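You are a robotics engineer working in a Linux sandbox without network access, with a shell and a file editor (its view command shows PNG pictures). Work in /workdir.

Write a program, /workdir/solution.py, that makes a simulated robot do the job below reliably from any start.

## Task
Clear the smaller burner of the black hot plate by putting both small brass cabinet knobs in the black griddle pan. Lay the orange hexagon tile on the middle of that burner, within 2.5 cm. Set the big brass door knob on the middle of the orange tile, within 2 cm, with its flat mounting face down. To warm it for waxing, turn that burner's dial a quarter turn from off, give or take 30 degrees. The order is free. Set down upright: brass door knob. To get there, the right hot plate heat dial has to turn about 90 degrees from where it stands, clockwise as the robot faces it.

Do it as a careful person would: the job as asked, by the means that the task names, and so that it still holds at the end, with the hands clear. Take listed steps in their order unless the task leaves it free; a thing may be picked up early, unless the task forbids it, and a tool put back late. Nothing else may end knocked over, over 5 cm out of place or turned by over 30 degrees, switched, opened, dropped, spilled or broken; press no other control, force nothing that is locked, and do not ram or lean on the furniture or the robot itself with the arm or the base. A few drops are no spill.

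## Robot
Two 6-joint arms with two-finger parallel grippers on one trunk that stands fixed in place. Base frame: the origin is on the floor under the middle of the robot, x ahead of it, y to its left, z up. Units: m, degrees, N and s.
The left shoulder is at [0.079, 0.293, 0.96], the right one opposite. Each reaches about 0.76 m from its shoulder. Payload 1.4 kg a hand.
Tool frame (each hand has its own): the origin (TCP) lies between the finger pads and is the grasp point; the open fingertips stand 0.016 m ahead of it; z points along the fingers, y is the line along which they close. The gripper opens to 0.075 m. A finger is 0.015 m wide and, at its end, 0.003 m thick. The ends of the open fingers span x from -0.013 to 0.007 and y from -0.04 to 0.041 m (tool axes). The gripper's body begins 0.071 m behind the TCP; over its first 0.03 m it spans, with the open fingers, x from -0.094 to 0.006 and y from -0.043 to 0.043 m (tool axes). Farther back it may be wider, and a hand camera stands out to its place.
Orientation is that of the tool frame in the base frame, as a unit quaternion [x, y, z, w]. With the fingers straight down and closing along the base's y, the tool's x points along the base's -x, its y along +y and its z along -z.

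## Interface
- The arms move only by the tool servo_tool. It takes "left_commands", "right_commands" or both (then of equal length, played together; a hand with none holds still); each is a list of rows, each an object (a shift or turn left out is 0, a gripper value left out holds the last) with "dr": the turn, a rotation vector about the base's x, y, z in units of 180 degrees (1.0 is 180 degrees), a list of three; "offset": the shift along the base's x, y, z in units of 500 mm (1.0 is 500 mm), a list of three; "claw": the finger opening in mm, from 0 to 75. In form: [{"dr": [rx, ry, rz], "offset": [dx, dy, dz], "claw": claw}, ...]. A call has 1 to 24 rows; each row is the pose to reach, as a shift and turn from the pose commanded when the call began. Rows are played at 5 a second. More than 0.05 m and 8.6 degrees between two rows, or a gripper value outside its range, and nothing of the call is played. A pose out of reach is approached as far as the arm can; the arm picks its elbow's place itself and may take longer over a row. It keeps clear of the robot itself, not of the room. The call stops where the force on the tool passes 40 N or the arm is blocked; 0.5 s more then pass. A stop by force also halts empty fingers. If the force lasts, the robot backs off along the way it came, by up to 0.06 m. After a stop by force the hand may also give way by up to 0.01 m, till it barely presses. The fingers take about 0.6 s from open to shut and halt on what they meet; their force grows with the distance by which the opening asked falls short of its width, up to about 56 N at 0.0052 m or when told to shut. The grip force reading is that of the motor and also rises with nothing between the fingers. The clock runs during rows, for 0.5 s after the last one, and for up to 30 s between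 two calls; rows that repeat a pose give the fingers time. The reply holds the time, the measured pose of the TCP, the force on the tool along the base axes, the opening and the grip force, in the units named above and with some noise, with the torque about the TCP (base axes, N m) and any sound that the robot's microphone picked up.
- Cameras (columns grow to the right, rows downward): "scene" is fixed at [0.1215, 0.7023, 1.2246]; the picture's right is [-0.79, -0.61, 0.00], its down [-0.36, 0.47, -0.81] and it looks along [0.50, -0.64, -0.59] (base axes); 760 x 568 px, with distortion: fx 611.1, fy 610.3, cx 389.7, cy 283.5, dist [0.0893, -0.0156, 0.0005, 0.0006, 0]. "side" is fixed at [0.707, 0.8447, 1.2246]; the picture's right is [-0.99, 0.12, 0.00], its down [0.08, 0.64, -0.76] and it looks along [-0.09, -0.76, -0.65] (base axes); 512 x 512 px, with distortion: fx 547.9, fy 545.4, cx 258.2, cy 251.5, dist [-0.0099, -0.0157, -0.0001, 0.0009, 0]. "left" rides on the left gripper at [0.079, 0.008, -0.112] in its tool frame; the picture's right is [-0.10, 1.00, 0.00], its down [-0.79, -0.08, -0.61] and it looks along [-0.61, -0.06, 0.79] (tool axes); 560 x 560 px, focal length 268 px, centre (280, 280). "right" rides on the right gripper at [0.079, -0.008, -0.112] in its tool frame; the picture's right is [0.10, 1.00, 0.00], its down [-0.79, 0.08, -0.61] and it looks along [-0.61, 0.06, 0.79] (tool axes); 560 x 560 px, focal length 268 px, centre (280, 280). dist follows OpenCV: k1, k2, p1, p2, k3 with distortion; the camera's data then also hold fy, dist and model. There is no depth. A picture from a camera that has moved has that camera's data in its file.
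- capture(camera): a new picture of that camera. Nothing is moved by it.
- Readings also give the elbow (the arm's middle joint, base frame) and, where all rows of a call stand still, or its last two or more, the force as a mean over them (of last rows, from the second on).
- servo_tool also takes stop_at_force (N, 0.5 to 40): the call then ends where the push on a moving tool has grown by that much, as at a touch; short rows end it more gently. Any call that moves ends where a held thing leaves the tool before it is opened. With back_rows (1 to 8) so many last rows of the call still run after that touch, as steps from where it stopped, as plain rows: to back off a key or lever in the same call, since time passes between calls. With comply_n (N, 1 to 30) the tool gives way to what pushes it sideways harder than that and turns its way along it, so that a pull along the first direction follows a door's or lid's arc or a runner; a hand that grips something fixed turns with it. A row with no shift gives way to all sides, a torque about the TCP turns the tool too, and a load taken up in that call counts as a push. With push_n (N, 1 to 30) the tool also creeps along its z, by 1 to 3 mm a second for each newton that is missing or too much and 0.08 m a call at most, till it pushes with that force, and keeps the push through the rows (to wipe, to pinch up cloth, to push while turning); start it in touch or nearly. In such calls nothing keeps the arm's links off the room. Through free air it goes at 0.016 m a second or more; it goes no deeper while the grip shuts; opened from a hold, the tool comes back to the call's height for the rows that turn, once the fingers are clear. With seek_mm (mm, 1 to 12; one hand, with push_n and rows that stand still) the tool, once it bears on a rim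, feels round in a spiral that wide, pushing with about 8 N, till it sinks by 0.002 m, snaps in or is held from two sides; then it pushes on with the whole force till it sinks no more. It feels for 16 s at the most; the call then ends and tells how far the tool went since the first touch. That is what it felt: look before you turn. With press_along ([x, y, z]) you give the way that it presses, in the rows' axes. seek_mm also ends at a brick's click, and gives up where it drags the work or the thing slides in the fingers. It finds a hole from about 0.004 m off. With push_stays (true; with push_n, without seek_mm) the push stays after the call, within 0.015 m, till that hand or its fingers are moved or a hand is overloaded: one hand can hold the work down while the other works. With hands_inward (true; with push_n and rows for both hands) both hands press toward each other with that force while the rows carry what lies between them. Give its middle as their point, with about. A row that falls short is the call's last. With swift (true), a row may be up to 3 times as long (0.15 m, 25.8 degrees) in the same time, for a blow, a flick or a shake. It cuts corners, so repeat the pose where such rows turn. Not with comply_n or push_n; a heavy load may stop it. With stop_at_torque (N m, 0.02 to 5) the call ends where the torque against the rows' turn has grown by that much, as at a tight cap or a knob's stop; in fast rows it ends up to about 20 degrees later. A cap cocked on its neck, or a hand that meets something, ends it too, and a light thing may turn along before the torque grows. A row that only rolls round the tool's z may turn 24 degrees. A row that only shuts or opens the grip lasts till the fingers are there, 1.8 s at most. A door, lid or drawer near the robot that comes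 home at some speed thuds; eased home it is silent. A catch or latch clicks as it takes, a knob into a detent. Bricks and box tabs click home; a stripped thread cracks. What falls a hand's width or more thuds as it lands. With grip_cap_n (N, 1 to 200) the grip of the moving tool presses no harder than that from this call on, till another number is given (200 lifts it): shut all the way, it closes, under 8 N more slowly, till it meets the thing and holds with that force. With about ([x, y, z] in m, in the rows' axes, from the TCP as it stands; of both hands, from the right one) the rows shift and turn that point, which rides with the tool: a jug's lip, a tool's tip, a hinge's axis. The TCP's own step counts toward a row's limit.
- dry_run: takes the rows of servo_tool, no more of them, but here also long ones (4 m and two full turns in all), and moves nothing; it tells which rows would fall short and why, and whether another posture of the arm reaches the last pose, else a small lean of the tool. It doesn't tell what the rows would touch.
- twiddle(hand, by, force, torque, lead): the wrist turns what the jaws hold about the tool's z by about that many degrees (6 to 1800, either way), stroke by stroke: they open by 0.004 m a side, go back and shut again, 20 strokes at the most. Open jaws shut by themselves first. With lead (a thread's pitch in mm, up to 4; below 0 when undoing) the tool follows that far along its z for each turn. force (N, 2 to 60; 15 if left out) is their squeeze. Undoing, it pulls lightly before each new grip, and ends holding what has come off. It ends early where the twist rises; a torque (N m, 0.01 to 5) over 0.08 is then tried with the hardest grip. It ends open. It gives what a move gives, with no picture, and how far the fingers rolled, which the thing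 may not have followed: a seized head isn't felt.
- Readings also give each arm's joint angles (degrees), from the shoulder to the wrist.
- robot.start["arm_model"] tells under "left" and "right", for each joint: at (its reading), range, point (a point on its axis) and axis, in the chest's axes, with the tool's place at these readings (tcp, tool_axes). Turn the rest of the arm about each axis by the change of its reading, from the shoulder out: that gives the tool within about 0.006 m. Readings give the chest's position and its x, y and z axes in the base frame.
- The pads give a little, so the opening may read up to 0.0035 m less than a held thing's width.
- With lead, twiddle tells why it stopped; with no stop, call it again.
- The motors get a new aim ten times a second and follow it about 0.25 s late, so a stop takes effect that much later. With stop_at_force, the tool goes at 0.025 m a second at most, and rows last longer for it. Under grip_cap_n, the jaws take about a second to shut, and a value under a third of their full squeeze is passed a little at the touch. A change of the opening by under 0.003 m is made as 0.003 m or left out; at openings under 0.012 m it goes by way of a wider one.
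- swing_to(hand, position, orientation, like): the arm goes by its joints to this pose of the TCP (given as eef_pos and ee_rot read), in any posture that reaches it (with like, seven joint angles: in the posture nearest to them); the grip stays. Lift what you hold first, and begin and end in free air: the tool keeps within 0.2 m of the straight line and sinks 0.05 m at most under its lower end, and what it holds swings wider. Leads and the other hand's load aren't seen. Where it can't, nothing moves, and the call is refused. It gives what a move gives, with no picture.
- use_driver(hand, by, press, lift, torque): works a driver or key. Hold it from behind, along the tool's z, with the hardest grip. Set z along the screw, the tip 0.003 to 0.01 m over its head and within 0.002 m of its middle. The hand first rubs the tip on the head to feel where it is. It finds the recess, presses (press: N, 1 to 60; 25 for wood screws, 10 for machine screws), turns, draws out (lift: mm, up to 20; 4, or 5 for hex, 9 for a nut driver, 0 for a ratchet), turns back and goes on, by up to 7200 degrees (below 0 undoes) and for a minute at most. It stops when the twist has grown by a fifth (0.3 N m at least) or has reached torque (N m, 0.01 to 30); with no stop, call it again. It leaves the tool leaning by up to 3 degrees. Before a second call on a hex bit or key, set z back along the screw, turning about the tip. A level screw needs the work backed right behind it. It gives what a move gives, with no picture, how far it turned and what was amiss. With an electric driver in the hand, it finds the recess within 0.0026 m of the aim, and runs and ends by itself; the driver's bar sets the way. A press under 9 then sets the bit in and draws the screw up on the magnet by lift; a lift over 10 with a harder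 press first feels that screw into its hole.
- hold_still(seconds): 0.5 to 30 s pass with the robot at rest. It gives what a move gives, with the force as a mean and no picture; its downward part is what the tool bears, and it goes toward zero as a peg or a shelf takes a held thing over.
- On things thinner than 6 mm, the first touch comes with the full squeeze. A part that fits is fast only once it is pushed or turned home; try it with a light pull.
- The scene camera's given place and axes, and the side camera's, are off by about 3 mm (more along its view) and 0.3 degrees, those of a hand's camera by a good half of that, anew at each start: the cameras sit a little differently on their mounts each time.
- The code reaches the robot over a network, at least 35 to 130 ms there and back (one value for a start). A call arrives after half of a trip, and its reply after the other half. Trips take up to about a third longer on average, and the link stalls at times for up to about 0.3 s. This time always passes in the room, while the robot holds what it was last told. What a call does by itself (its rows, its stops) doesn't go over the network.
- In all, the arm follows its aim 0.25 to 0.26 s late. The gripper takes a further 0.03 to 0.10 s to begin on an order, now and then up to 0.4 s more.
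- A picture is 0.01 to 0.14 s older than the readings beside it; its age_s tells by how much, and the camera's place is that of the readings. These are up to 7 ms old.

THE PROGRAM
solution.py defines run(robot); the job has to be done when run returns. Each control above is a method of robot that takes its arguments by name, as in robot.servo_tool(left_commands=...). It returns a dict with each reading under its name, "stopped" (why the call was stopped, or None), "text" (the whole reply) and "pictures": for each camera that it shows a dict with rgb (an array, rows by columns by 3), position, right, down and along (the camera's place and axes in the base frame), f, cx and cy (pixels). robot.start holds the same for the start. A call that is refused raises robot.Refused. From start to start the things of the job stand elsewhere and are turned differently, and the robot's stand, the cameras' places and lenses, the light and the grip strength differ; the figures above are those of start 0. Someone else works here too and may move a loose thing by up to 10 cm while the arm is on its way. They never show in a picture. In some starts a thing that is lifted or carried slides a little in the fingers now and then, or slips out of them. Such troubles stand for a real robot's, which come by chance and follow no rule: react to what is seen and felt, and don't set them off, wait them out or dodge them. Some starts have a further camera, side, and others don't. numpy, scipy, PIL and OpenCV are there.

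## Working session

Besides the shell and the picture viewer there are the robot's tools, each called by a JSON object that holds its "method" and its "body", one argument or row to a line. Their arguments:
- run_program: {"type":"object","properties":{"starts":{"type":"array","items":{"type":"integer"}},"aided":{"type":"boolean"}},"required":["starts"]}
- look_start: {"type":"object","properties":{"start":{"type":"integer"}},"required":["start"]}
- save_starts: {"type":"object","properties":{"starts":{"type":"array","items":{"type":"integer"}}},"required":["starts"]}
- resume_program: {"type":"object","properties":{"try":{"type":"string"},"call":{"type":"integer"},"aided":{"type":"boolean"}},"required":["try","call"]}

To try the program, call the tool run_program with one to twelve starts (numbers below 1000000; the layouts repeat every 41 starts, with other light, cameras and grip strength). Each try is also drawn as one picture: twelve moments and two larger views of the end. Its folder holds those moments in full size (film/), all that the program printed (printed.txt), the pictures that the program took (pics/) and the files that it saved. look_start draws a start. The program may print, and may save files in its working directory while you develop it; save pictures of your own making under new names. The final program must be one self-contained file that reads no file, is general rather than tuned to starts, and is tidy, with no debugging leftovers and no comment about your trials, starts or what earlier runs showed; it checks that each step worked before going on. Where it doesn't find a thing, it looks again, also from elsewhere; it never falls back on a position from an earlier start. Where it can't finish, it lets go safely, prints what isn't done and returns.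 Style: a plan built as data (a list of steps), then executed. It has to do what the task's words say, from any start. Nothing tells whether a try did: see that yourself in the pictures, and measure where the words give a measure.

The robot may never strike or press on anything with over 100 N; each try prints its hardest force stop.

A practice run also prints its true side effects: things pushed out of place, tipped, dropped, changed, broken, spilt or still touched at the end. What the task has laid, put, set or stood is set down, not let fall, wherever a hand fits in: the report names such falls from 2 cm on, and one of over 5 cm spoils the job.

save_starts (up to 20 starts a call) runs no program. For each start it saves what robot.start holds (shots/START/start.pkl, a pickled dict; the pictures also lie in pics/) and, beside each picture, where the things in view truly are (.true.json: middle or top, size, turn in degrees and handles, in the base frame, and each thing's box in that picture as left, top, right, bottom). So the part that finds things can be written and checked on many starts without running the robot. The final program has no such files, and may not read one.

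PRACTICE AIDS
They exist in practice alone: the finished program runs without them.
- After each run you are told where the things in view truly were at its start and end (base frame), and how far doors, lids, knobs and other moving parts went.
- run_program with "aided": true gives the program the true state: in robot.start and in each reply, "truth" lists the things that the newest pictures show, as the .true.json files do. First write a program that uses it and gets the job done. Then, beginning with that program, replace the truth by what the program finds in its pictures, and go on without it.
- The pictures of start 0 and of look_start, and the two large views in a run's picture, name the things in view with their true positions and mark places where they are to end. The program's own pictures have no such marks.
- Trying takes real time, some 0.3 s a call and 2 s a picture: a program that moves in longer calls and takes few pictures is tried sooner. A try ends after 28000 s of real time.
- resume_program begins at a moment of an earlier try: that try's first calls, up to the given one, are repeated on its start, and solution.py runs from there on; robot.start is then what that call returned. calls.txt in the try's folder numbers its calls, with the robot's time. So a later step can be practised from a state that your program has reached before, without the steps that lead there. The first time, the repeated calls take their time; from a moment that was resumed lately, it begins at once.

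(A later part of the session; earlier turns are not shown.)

{"method": "run_program", "body": {
  "starts": [288,289,290,291,292,293,294,295,296,297,298,299]
}}

```text
start 288: the program ran to its end; ended at 471 s after 222 calls; force stops 0; side effects: none; picture: runs/069_start288/film.png
truly, at the start (base frame, m): cabinet knob middle [0.467, 0.226, 0.527], turned -135.0 degrees; griddle pan middle [0.402, 0.426, 0.537], turned 15.0 degrees; cabinet knob middle [0.495, 0.283, 0.527], turned -135.0 degrees; hexagon floor tile middle [0.58, -0.014, 0.493], turned -135.0 degrees; right plate top [0.513, 0.251, 0.515], turned -45.0 degrees; brass door knob middle [0.655, 0.095, 0.472], turned -87.0 degrees; right hot plate heat dial middle [0.413, 0.151, 0.479], turned to 210.0 degrees (shut 210.0, open 0.0); hot plate middle [0.42, 0.336, 0.477], turned -45.0 degrees; left hot plate heat dial middle [0.236, 0.328, 0.479], turned to 210.0 degrees (shut 210.0, open 0.0); finish nail box middle [0.58, -0.014, 0.465], turned -135.0 degrees
truly, at the end (base frame, m): cabinet knob middle [0.357, 0.431, 0.532], turned -99.0 degrees; griddle pan middle [0.402, 0.426, 0.537], turned 15.0 degrees; cabinet knob middle [0.387, 0.373, 0.532], turned -119.0 degrees; hexagon floor tile middle [0.516, 0.253, 0.518], turned -84.0 degrees; right plate top [0.513, 0.251, 0.515], turned -45.0 degrees; brass door knob middle [0.522, 0.253, 0.554], turned -63.0 degrees; right hot plate heat dial middle [0.413, 0.151, 0.479], turned to 120.9 degrees (shut 210.0, open 0.0)
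truly, parts that move: right hot plate heat dial turns from 210 (shut) to 0 (open) degrees: 210 at the start, 120.9 to 210 on the way, 120.9 at the end; left hot plate heat dial turns from 210 (shut) to 0 (open) degrees: 210 at the start, 210 to 210 on the way, 210 at the end; microwave door turns from 0 (shut) to 100 (open) degrees: 0 at the start, 0 to 0 on the way, 0 at the end
Next: the work place found
Next: one cabinet knob in the pan
Next: both cabinet knobs in the pan
Next: the tile drawn over an edge
Next: the tile on the burner
Next: the door knob upright on the tile's middle
Next: the door knob upright on the tile's middle
Next: the door knob upright on the tile's middle
Trouble: the left arm was stopped: stopped in row 5 (left hand): the held thing left the tool; the commanded pose is now the measured one
Next: the door knob upright on the tile's middle
Next: the dial a quarter turn from off
The job is done.

start 289: the program ran to its end; ended at 374 s after 173 calls; force stops 0; side effects: none; picture: runs/069_start289/film.png
truly, at the start (base frame, m): cabinet knob middle [0.54, -0.02, 0.527], turned 180.0 degrees; griddle pan middle [0.636, 0.167, 0.537], turned -30.0 degrees; cabinet knob middle [0.6, 0.0, 0.527], turned 180.0 degrees; hexagon floor tile middle [0.45, -0.27, 0.493], turned 180.0 degrees; right plate top [0.59, -0.035, 0.515], turned -90.0 degrees; brass door knob middle [0.579, -0.294, 0.472], turned 31.0 degrees; right hot plate heat dial middle [0.449, -0.035, 0.479], turned to 210.0 degrees (shut 210.0, open 0.0); soda cup middle [0.48, -0.525, 0.815], turned 180.0 degrees; left hot plate heat dial middle [0.449, 0.215, 0.479], turned to 210.0 degrees (shut 210.0, open 0.0); hot plate middle [0.585, 0.09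, 0.477], turned -90.0 degrees; takeout box middle [0.65, -0.56, 0.77], turned -90.0 degrees; finish nail box middle [0.45, -0.27, 0.465], turned 180.0 degrees
truly, at the end (base frame, m): cabinet knob middle [0.573, 0.168, 0.532], turned -156.0 degrees; griddle pan middle [0.636, 0.167, 0.537], turned -30.0 degrees; cabinet knob middle [0.572, 0.238, 0.532], turned -128.0 degrees; hexagon floor tile middle [0.592, -0.035, 0.518], turned -115.0 degrees; right plate top [0.59, -0.035, 0.515], turned -90.0 degrees; brass door knob middle [0.594, -0.035, 0.554], turned 57.0 degrees; right hot plate heat dial middle [0.449, -0.035, 0.479], turned to 119.0 degrees (shut 210.0, open 0.0); soda cup middle [0.48, -0.525, 0.815], turned 180.0 degrees
truly, parts that move: right hot plate heat dial turns from 210 (shut) to 0 (open) degrees: 210 at the start, 119 to 210 on the way, 119 at the end; left hot plate heat dial turns from 210 (shut) to 0 (open) degrees: 210 at the start, 210 to 210 on the way, 210 at the end; microwave door turns from 0 (shut) to 100 (open) degrees: 0 at the start, 0 to 0 on the way, 0 at the end
Next: the work place found
Next: one cabinet knob in the pan
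Trouble: the first cabinet knob is no longer where it was
Next: one cabinet knob in the pan
Next: both cabinet knobs in the pan
Next: the tile drawn over an edge
Next: the tile on the burner
Next: the door knob upright on the tile's middle
Next: the dial a quarter turn from off
Next: the dial a quarter turn from off
The job is done.

start 290: the program ran to its end; ended at 411 s after 170 calls; force stops 0; side effects: none; picture: runs/069_start290/film.png
truly, at the start (base frame, m): cabinet knob middle [0.59, 0.13, 0.527], turned 180.0 degrees; griddle pan middle [0.686, 0.317, 0.537], turned -30.0 degrees; cabinet knob middle [0.65, 0.15, 0.527], turned 180.0 degrees; hexagon floor tile middle [0.5, -0.12, 0.493], turned 180.0 degrees; right plate top [0.64, 0.115, 0.515], turned -90.0 degrees; brass door knob middle [0.599, -0.178, 0.472], turned -8.0 degrees; right hot plate heat dial middle [0.499, 0.115, 0.479], turned to 210.0 degrees (shut 210.0, open 0.0); soda cup middle [0.53, -0.375, 0.815], turned 180.0 degrees; finish nail box middle [0.5, -0.12, 0.465], turned 180.0 degrees; left hot plate heat dial middle [0.499, 0.365, 0.479], turned to 210.0 degrees (shut 210.0, open 0.0); hot plate middle [0.635, 0.24, 0.477], turned -90.0 degrees; takeout box middle [0.7, -0.41, 0.77], turned -90.0 degrees; microwave door middle [0.448, -0.514, 0.591], turned to 0.0 degrees (shut 0.0, open 100.0)
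truly, at the end (base frame, m): cabinet knob middle [0.621, 0.388, 0.532], turned -154.0 degrees; griddle pan middle [0.686, 0.316, 0.537], turned -30.0 degrees; cabinet knob middle [0.618, 0.318, 0.532], turned -159.0 degrees; hexagon floor tile middle [0.644, 0.115, 0.518], turned -155.0 degrees; right plate top [0.64, 0.115, 0.515], turned -90.0 degrees; brass door knob middle [0.645, 0.114, 0.554], turned 42.0 degrees; right hot plate heat dial middle [0.498, 0.115, 0.479], turned to 118.8 degrees (shut 210.0, open 0.0); soda cup middle [0.53, -0.375, 0.815], turned 180.0 degrees; microwave door middle [0.448, -0.514, 0.591], turned to 0.0 degrees (shut 0.0, open 100.0); takeout box middle [0.57, -0.59, 0.76], turned -90.0 degrees
truly, parts that move: right hot plate heat dial turns from 210 (shut) to 0 (open) degrees: 210 at the start, 118.8 to 210 on the way, 118.8 at the end; left hot plate heat dial turns from 210 (shut) to 0 (open) degrees: 210 at the start, 210 to 210 on the way, 210 at the end; microwave door turns from 0 (shut) to 100 (open) degrees: 0 at the start, 0 to 0 on the way, 0 at the end
Next: the work place found
Next: one cabinet knob in the pan
Next: both cabinet knobs in the pan
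Next: the tile drawn over an edge
Next: the tile on the burner
Next: the door knob upright on the tile's middle
Next: the door knob upright on the tile's middle
Next: the dial a quarter turn from off
The job is done.

start 291: the program ran to its end; ended at 357 s after 155 calls; force stops 0; side effects: none; picture: runs/069_start291/film.png
truly, at the start (base frame, m): cabinet knob middle [0.54, -0.02, 0.527], turned 180.0 degrees; griddle pan middle [0.636, 0.167, 0.537], turned -30.0 degrees; cabinet knob middle [0.6, 0.0, 0.527], turned 180.0 degrees; hexagon floor tile middle [0.45, -0.27, 0.493], turned 180.0 degrees; right plate top [0.59, -0.035, 0.515], turned -90.0 degrees; brass door knob middle [0.549, -0.214, 0.472], turned -165.0 degrees; right hot plate heat dial middle [0.449, -0.035, 0.479], turned to 210.0 degrees (shut 210.0, open 0.0); soda cup middle [0.48, -0.525, 0.815], turned 180.0 degrees; finish nail box middle [0.45, -0.27, 0.465], turned 180.0 degrees; takeout box middle [0.65, -0.56, 0.77], turned -90.0 degrees; microwave door middle [0.398, -0.664, 0.591], turned to 0.0 degrees (shut 0.0, open 100.0); left hot plate heat dial middle [0.449, 0.215, 0.479], turned to 210.0 degrees (shut 210.0, open 0.0)
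truly, at the end (base frame, m): cabinet knob middle [0.578, 0.237, 0.532], turned -165.0 degrees; griddle pan middle [0.636, 0.167, 0.537], turned -30.0 degrees; cabinet knob middle [0.572, 0.169, 0.532], turned -166.0 degrees; hexagon floor tile middle [0.594, -0.034, 0.518], turned -124.0 degrees; right plate top [0.59, -0.035, 0.515], turned -90.0 degrees; brass door knob middle [0.598, -0.033, 0.554], turned -148.0 degrees; right hot plate heat dial middle [0.449, -0.035, 0.479], turned to 121.3 degrees (shut 210.0, open 0.0); soda cup middle [0.48, -0.525, 0.815], turned 180.0 degrees
truly, parts that move: right hot plate heat dial turns from 210 (shut) to 0 (open) degrees: 210 at the start, 121.3 to 210 on the way, 121.3 at the end; microwave door turns from 0 (shut) to 100 (open) degrees: 0 at the start, 0 to 0 on the way, 0 at the end; left hot plate heat dial turns from 210 (shut) to 0 (open) degrees: 210 at the start, 210 to 210 on the way, 210 at the end
Next: the work place found
Next: one cabinet knob in the pan
Trouble: the first cabinet knob is no longer where it was
Next: one cabinet knob in the pan
Next: both cabinet knobs in the pan
Next: the tile drawn over an edge
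Next: the tile on the burner
Next: the door knob upright on the tile's middle
Next: the dial a quarter turn from off
The job is done.

start 292: the program ran to its end; ended at 327 s after 146 calls; force stops 0; side effects: none; picture: runs/069_start292/film.png
truly, at the start (base frame, m): cabinet knob middle [0.59, 0.03, 0.527], turned 180.0 degrees; griddle pan middle [0.686, 0.217, 0.537], turned -30.0 degrees; cabinet knob middle [0.65, 0.05, 0.527], turned 180.0 degrees; hexagon floor tile middle [0.5, -0.22, 0.493], turned 180.0 degrees; right plate top [0.64, 0.015, 0.515], turned -90.0 degrees; brass door knob middle [0.608, -0.169, 0.472], turned -41.0 degrees; right hot plate heat dial middle [0.499, 0.015, 0.479], turned to 210.0 degrees (shut 210.0, open 0.0); soda cup middle [0.53, -0.475, 0.815], turned 180.0 degrees; finish nail box middle [0.5, -0.22, 0.465], turned 180.0 degrees; left hot plate heat dial middle [0.499, 0.265, 0.479], turned to 210.0 degrees (shut 210.0, open 0.0); hot plate middle [0.635, 0.14, 0.477], turned -90.0 degrees
truly, at the end (base frame, m): cabinet knob middle [0.619, 0.288, 0.532], turned -155.0 degrees; griddle pan middle [0.685, 0.217, 0.537], turned -30.0 degrees; cabinet knob middle [0.622, 0.217, 0.532], turned -166.0 degrees; hexagon floor tile middle [0.643, 0.017, 0.518], turned -125.0 degrees; right plate top [0.639, 0.015, 0.515], turned -90.0 degrees; brass door knob middle [0.649, 0.02, 0.554], turned -56.0 degrees; right hot plate heat dial middle [0.497, 0.015, 0.479], turned to 123.8 degrees (shut 210.0, open 0.0); soda cup middle [0.53, -0.475, 0.815], turned 180.0 degrees
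truly, parts that move: right hot plate heat dial turns from 210 (shut) to 0 (open) degrees: 210 at the start, 123.8 to 210 on the way, 123.8 at the end; left hot plate heat dial turns from 210 (shut) to 0 (open) degrees: 210 at the start, 210 to 210 on the way, 210 at the end; microwave door turns from 0 (shut) to 100 (open) degrees: 0 at the start, 0 to 0 on the way, 0 at the end
Next: the work place found
Next: one cabinet knob in the pan
Next: both cabinet knobs in the pan
Next: the tile drawn over an edge
Next: the tile on the burner
Next: the door knob upright on the tile's middle
Next: the dial a quarter turn from off
The job is done.

start 293: the program ran to its end; ended at 348 s after 155 calls; force stops 0; side effects: none; picture: runs/069_start293/film.png
truly, at the start (base frame, m): cabinet knob middle [0.59, -0.07, 0.527], turned 180.0 degrees; griddle pan middle [0.686, 0.117, 0.537], turned -30.0 degrees; cabinet knob middle [0.65, -0.05, 0.527], turned 180.0 degrees; hexagon floor tile middle [0.5, -0.32, 0.493], turned 180.0 degrees; right plate top [0.64, -0.085, 0.515], turned -90.0 degrees; brass door knob middle [0.629, -0.282, 0.472], turned 36.0 degrees; right hot plate heat dial middle [0.499, -0.085, 0.479], turned to 210.0 degrees (shut 210.0, open 0.0); finish nail box middle [0.5, -0.32, 0.465], turned 180.0 degrees; left hot plate heat dial middle [0.499, 0.165, 0.479], turned to 210.0 degrees (shut 210.0, open 0.0); soda cup middle [0.53, -0.575, 0.815], turned 180.0 degrees; hot plate middle [0.635, 0.04, 0.477], turned -90.0 degrees
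truly, at the end (base frame, m): cabinet knob middle [0.621, 0.188, 0.532], turned -159.0 degrees; griddle pan middle [0.686, 0.117, 0.537], turned -30.0 degrees; cabinet knob middle [0.564, 0.125, 0.532], turned -159.0 degrees; hexagon floor tile middle [0.644, -0.082, 0.518], turned 169.0 degrees; right plate top [0.64, -0.085, 0.515], turned -90.0 degrees; brass door knob middle [0.643, -0.08, 0.554], turned 49.0 degrees; right hot plate heat dial middle [0.498, -0.085, 0.479], turned to 117.4 degrees (shut 210.0, open 0.0); soda cup middle [0.53, -0.575, 0.815], turned 180.0 degrees
truly, parts that move: right hot plate heat dial turns from 210 (shut) to 0 (open) degrees: 210 at the start, 117.4 to 210 on the way, 117.4 at the end; left hot plate heat dial turns from 210 (shut) to 0 (open) degrees: 210 at the start, 210 to 210 on the way, 210 at the end; microwave door turns from 0 (shut) to 100 (open) degrees: 0 at the start, 0 to 0 on the way, 0 at the end
Next: the work place found
Next: one cabinet knob in the pan
Next: both cabinet knobs in the pan
Trouble: the right arm was stopped: stopped in row 5 (right hand): the held thing left the tool; the commanded pose is now the measured one
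Next: both cabinet knobs in the pan
Next: the tile drawn over an edge
Next: the tile on the burner
Next: the door knob upright on the tile's middle
Next: the dial a quarter turn from off
The job is done.

start 294: the program ran to its end; ended at 331 s after 143 calls; force stops 0; side effects: none; picture: runs/069_start294/film.png
truly, at the start (base frame, m): cabinet knob middle [0.59, 0.03, 0.527], turned 180.0 degrees; griddle pan middle [0.686, 0.217, 0.537], turned -30.0 degrees; cabinet knob middle [0.65, 0.05, 0.527], turned 180.0 degrees; hexagon floor tile middle [0.5, -0.22, 0.493], turned 180.0 degrees; right plate top [0.64, 0.015, 0.515], turned -90.0 degrees; brass door knob middle [0.603, -0.225, 0.472], turned 71.0 degrees; right hot plate heat dial middle [0.499, 0.015, 0.479], turned to 210.0 degrees (shut 210.0, open 0.0); soda cup middle [0.53, -0.475, 0.815], turned 180.0 degrees; finish nail box middle [0.5, -0.22, 0.465], turned 180.0 degrees; left hot plate heat dial middle [0.499, 0.265, 0.479], turned to 210.0 degrees (shut 210.0, open 0.0)
truly, at the end (base frame, m): cabinet knob middle [0.617, 0.289, 0.532], turned -154.0 degrees; griddle pan middle [0.685, 0.217, 0.537], turned -30.0 degrees; cabinet knob middle [0.618, 0.22, 0.532], turned -165.0 degrees; hexagon floor tile middle [0.645, 0.017, 0.518], turned -121.0 degrees; right plate top [0.639, 0.015, 0.515], turned -90.0 degrees; brass door knob middle [0.647, 0.019, 0.554], turned 77.0 degrees; right hot plate heat dial middle [0.498, 0.015, 0.479], turned to 123.0 degrees (shut 210.0, open 0.0); soda cup middle [0.53, -0.475, 0.815], turned 180.0 degrees
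truly, parts that move: right hot plate heat dial turns from 210 (shut) to 0 (open) degrees: 210 at the start, 123 to 210 on the way, 123 at the end; left hot plate heat dial turns from 210 (shut) to 0 (open) degrees: 210 at the start, 210 to 210 on the way, 210 at the end; microwave door turns from 0 (shut) to 100 (open) degrees: 0 at the start, 0 to 0 on the way, 0 at the end
Next: the work place found
Next: one cabinet knob in the pan
Next: both cabinet knobs in the pan
Next: the tile drawn over an edge
Next: the tile on the burner
Next: the door knob upright on the tile's middle
Next: the dial a quarter turn from off
The job is done.

start 295: the program ran to its end; ended at 349 s after 156 calls; force stops 0; side effects: none; picture: runs/069_start295/film.png
truly, at the start (base frame, m): cabinet knob middle [0.54, -0.12, 0.527], turned -180.0 degrees; griddle pan middle [0.636, 0.067, 0.537], turned -30.0 degrees; cabinet knob middle [0.6, -0.1, 0.527], turned -180.0 degrees; hexagon floor tile middle [0.45, -0.37, 0.493], turned 180.0 degrees; right plate top [0.59, -0.135, 0.515], turned -90.0 degrees; brass door knob middle [0.569, -0.363, 0.472], turned -56.0 degrees; right hot plate heat dial middle [0.449, -0.135, 0.479], turned to 210.0 degrees (shut 210.0, open 0.0); soda cup middle [0.48, -0.625, 0.815], turned 180.0 degrees; left hot plate heat dial middle [0.449, 0.115, 0.479], turned to 210.0 degrees (shut 210.0, open 0.0); finish nail box middle [0.45, -0.37, 0.465], turned 180.0 degrees; hot plate middle [0.585, -0.01, 0.477], turned -90.0 degrees; takeout box middle [0.65, -0.66, 0.77], turned -90.0 degrees
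truly, at the end (base frame, m): cabinet knob middle [0.507, 0.107, 0.532], turned -158.0 degrees; griddle pan middle [0.635, 0.067, 0.537], turned -30.0 degrees; cabinet knob middle [0.539, 0.05, 0.532], turned -164.0 degrees; hexagon floor tile middle [0.594, -0.131, 0.518], turned 170.0 degrees; right plate top [0.589, -0.135, 0.515], turned -90.0 degrees; brass door knob middle [0.598, -0.13, 0.554], turned -30.0 degrees; right hot plate heat dial middle [0.448, -0.135, 0.479], turned to 123.3 degrees (shut 210.0, open 0.0); soda cup middle [0.48, -0.625, 0.815], turned 180.0 degrees
truly, parts that move: right hot plate heat dial turns from 210 (shut) to 0 (open) degrees: 210 at the start, 123.3 to 210 on the way, 123.3 at the end; left hot plate heat dial turns from 210 (shut) to 0 (open) degrees: 210 at the start, 210 to 210 on the way, 210 at the end; microwave door turns from 0 (shut) to 100 (open) degrees: 0 at the start, 0 to 0 on the way, 0 at the end; microwave turntable turns from 0 (shut) to 90 (open) degrees: 0 at the start, 0 to 0 on the way, 0 at the end
Next: the work place found
Next: one cabinet knob in the pan
Next: both cabinet knobs in the pan
Next: the tile drawn over an edge
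Next: the tile drawn over an edge
Next: the tile on the burner
Next: the door knob upright on the tile's middle
Next: the dial a quarter turn from off
The job is done.

start 296: the program ran to its end; ended at 398 s after 164 calls; force stops 0; side effects: none; picture: runs/069_start296/film.png
truly, at the start (base frame, m): cabinet knob middle [0.49, 0.13, 0.527], turned 180.0 degrees; griddle pan middle [0.586, 0.317, 0.537], turned -30.0 degrees; cabinet knob middle [0.55, 0.15, 0.527], turned 180.0 degrees; hexagon floor tile middle [0.4, -0.12, 0.493], turned 180.0 degrees; right plate top [0.54, 0.115, 0.515], turned -90.0 degrees; brass door knob middle [0.498, -0.176, 0.472], turned 70.0 degrees; right hot plate heat dial middle [0.399, 0.115, 0.479], turned to 210.0 degrees (shut 210.0, open 0.0); soda cup middle [0.43, -0.375, 0.815], turned 180.0 degrees; takeout box middle [0.6, -0.41, 0.77], turned -90.0 degrees; finish nail box middle [0.4, -0.12, 0.465], turned 180.0 degrees; left hot plate heat dial middle [0.399, 0.365, 0.479], turned to 210.0 degrees (shut 210.0, open 0.0); hot plate middle [0.535, 0.24, 0.477], turned -90.0 degrees
truly, at the end (base frame, m): cabinet knob middle [0.523, 0.39, 0.532], turned -147.0 degrees; griddle pan middle [0.586, 0.317, 0.537], turned -30.0 degrees; cabinet knob middle [0.523, 0.32, 0.532], turned -159.0 degrees; hexagon floor tile middle [0.546, 0.116, 0.518], turned -126.0 degrees; right plate top [0.54, 0.115, 0.515], turned -90.0 degrees; brass door knob middle [0.546, 0.117, 0.554], turned 95.0 degrees; right hot plate heat dial middle [0.398, 0.115, 0.479], turned to 119.3 degrees (shut 210.0, open 0.0); soda cup middle [0.43, -0.375, 0.815], turned 180.0 degrees; takeout box middle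 [0.47, -0.59, 0.76], turned -90.0 degrees; takeout box middle [0.6, -0.41, 0.77], turned -90.0 degrees; microwave door middle [0.348, -0.514, 0.591], turned to 0.0 degrees (shut 0.0, open 100.0)
truly, parts that move: right hot plate heat dial turns from 210 (shut) to 0 (open) degrees: 210 at the start, 119.3 to 210 on the way, 119.3 at the end; left hot plate heat dial turns from 210 (shut) to 0 (open) degrees: 210 at the start, 210 to 210 on the way, 210 at the end; microwave door turns from 0 (shut) to 100 (open) degrees: 0 at the start, 0 to 0 on the way, 0 at the end
Next: the work place found
Next: one cabinet knob in the pan
Next: both cabinet knobs in the pan
Next: the tile drawn over an edge
Next: the tile on the burner
Next: the door knob upright on the tile's middle
Next: the dial a quarter turn from off
Next: the dial a quarter turn from off
The job is done.

start 297: the program ran to its end; ended at 356 s after 159 calls; force stops 0; side effects: none; picture: runs/069_start297/film.png
truly, at the start (base frame, m): cabinet knob middle [0.54, 0.03, 0.527], turned 180.0 degrees; griddle pan middle [0.636, 0.217, 0.537], turned -30.0 degrees; cabinet knob middle [0.6, 0.05, 0.527], turned 180.0 degrees; hexagon floor tile middle [0.45, -0.22, 0.493], turned 180.0 degrees; right plate top [0.59, 0.015, 0.515], turned -90.0 degrees; brass door knob middle [0.579, -0.286, 0.472], turned 13.0 degrees; right hot plate heat dial middle [0.449, 0.015, 0.479], turned to 210.0 degrees (shut 210.0, open 0.0); soda cup middle [0.48, -0.475, 0.815], turned 180.0 degrees; left hot plate heat dial middle [0.449, 0.265, 0.479], turned to 210.0 degrees (shut 210.0, open 0.0); hot plate middle [0.585, 0.14, 0.477], turned -90.0 degrees; finish nail box middle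 [0.45, -0.22, 0.465], turned 180.0 degrees; takeout box middle [0.65, -0.51, 0.77], turned -90.0 degrees
truly, at the end (base frame, m): cabinet knob middle [0.57, 0.289, 0.532], turned -152.0 degrees; griddle pan middle [0.636, 0.217, 0.537], turned -30.0 degrees; cabinet knob middle [0.571, 0.218, 0.532], turned -165.0 degrees; hexagon floor tile middle [0.593, 0.014, 0.518], turned -121.0 degrees; right plate top [0.59, 0.015, 0.515], turned -90.0 degrees; brass door knob middle [0.594, 0.016, 0.554], turned 43.0 degrees; right hot plate heat dial middle [0.448, 0.015, 0.479], turned to 118.5 degrees (shut 210.0, open 0.0); soda cup middle [0.48, -0.475, 0.815], turned 180.0 degrees
truly, parts that move: right hot plate heat dial turns from 210 (shut) to 0 (open) degrees: 210 at the start, 118.5 to 210 on the way, 118.5 at the end; left hot plate heat dial turns from 210 (shut) to 0 (open) degrees: 210 at the start, 210 to 210 on the way, 210 at the end; microwave door turns from 0 (shut) to 100 (open) degrees: 0 at the start, 0 to 0 on the way, 0 at the end
Next: the work place found
Next: one cabinet knob in the pan
Next: both cabinet knobs in the pan
Next: the tile drawn over an edge
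Next: the tile on the burner
Next: the door knob upright on the tile's middle
Next: the dial a quarter turn from off
Next: the dial a quarter turn from off
The job is done.

start 298: the program ran to its end; ended at 322 s after 141 calls; force stops 0; side effects: none; picture: runs/069_start298/film.png
truly, at the start (base frame, m): cabinet knob middle [0.59, 0.03, 0.527], turned 180.0 degrees; griddle pan middle [0.686, 0.217, 0.537], turned -30.0 degrees; cabinet knob middle [0.65, 0.05, 0.527], turned 180.0 degrees; hexagon floor tile middle [0.5, -0.22, 0.493], turned 180.0 degrees; right plate top [0.64, 0.015, 0.515], turned -90.0 degrees; brass door knob middle [0.601, -0.26, 0.472], turned -21.0 degrees; right hot plate heat dial middle [0.499, 0.015, 0.479], turned to 210.0 degrees (shut 210.0, open 0.0); soda cup middle [0.53, -0.475, 0.815], turned 180.0 degrees; finish nail box middle [0.5, -0.22, 0.465], turned 180.0 degrees; takeout box middle [0.7, -0.51, 0.77], turned -90.0 degrees; left hot plate heat dial middle [0.499, 0.265, 0.479], turned to 210.0 degrees (shut 210.0, open 0.0)
truly, at the end (base frame, m): cabinet knob middle [0.62, 0.288, 0.532], turned -156.0 degrees; griddle pan middle [0.686, 0.217, 0.537], turned -30.0 degrees; cabinet knob middle [0.622, 0.219, 0.532], turned -165.0 degrees; hexagon floor tile middle [0.643, 0.02, 0.518], turned -126.0 degrees; right plate top [0.64, 0.015, 0.515], turned -90.0 degrees; brass door knob middle [0.644, 0.021, 0.554], turned -11.0 degrees; right hot plate heat dial middle [0.498, 0.015, 0.479], turned to 123.5 degrees (shut 210.0, open 0.0); soda cup middle [0.53, -0.475, 0.815], turned 180.0 degrees
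truly, parts that move: right hot plate heat dial turns from 210 (shut) to 0 (open) degrees: 210 at the start, 123.5 to 210 on the way, 123.5 at the end; left hot plate heat dial turns from 210 (shut) to 0 (open) degrees: 210 at the start, 210 to 210 on the way, 210 at the end; microwave door turns from 0 (shut) to 100 (open) degrees: 0 at the start, 0 to 0 on the way, 0 at the end
Next: the work place found
Next: one cabinet knob in the pan
Next: both cabinet knobs in the pan
Next: the tile drawn over an edge
Next: the tile on the burner
Next: the door knob upright on the tile's middle
Next: the dial a quarter turn from off
The job is done.

start 299: the program ran to its end; ended at 374 s after 159 calls; force stops 0; side effects: none; picture: runs/069_start299/film.png
truly, at the start (base frame, m): cabinet knob middle [0.54, 0.18, 0.527], turned 180.0 degrees; griddle pan middle [0.636, 0.367, 0.537], turned -30.0 degrees; cabinet knob middle [0.6, 0.2, 0.527], turned 180.0 degrees; hexagon floor tile middle [0.45, -0.07, 0.493], turned 180.0 degrees; right plate top [0.59, 0.165, 0.515], turned -90.0 degrees; brass door knob middle [0.565, -0.063, 0.472], turned 58.0 degrees; right hot plate heat dial middle [0.449, 0.165, 0.479], turned to 210.0 degrees (shut 210.0, open 0.0); soda cup middle [0.48, -0.325, 0.815], turned 180.0 degrees; finish nail box middle [0.45, -0.07, 0.465], turned 180.0 degrees; takeout box middle [0.65, -0.36, 0.77], turned -90.0 degrees; left hot plate heat dial middle [0.449, 0.415, 0.479], turned to 210.0 degrees (shut 210.0, open 0.0); hot plate middle [0.585, 0.29, 0.477], turned -90.0 degrees
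truly, at the end (base frame, m): cabinet knob middle [0.572, 0.368, 0.532], turned -152.0 degrees; griddle pan middle [0.636, 0.367, 0.537], turned -30.0 degrees; cabinet knob middle [0.569, 0.438, 0.532], turned -154.0 degrees; hexagon floor tile middle [0.593, 0.168, 0.518], turned -160.0 degrees; right plate top [0.59, 0.165, 0.515], turned -90.0 degrees; brass door knob middle [0.595, 0.166, 0.554], turned 80.0 degrees; right hot plate heat dial middle [0.448, 0.165, 0.479], turned to 121.4 degrees (shut 210.0, open 0.0); soda cup middle [0.48, -0.325, 0.815], turned 180.0 degrees; takeout box middle [0.52, -0.54, 0.76], turned -90.0 degrees; microwave door middle [0.398, -0.464, 0.591], turned to 0.0 degrees (shut 0.0, open 100.0); takeout box middle [0.65, -0.36, 0.77], turned -90.0 degrees
truly, parts that move: right hot plate heat dial turns from 210 (shut) to 0 (open) degrees: 210 at the start, 121.4 to 210 on the way, 121.4 at the end; left hot plate heat dial turns from 210 (shut) to 0 (open) degrees: 210 at the start, 210 to 210 on the way, 210 at the end; microwave door turns from 0 (shut) to 100 (open) degrees: 0 at the start, 0 to 0 on the way, 0 at the end
Next: the work place found
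Next: one cabinet knob in the pan
Trouble: the second cabinet knob is no longer where it was
Next: one cabinet knob in the pan
Next: both cabinet knobs in the pan
Next: the tile drawn over an edge
Next: the tile on the burner
Next: the door knob upright on the tile's middle
Next: the dial a quarter turn from off
The job is done.
```

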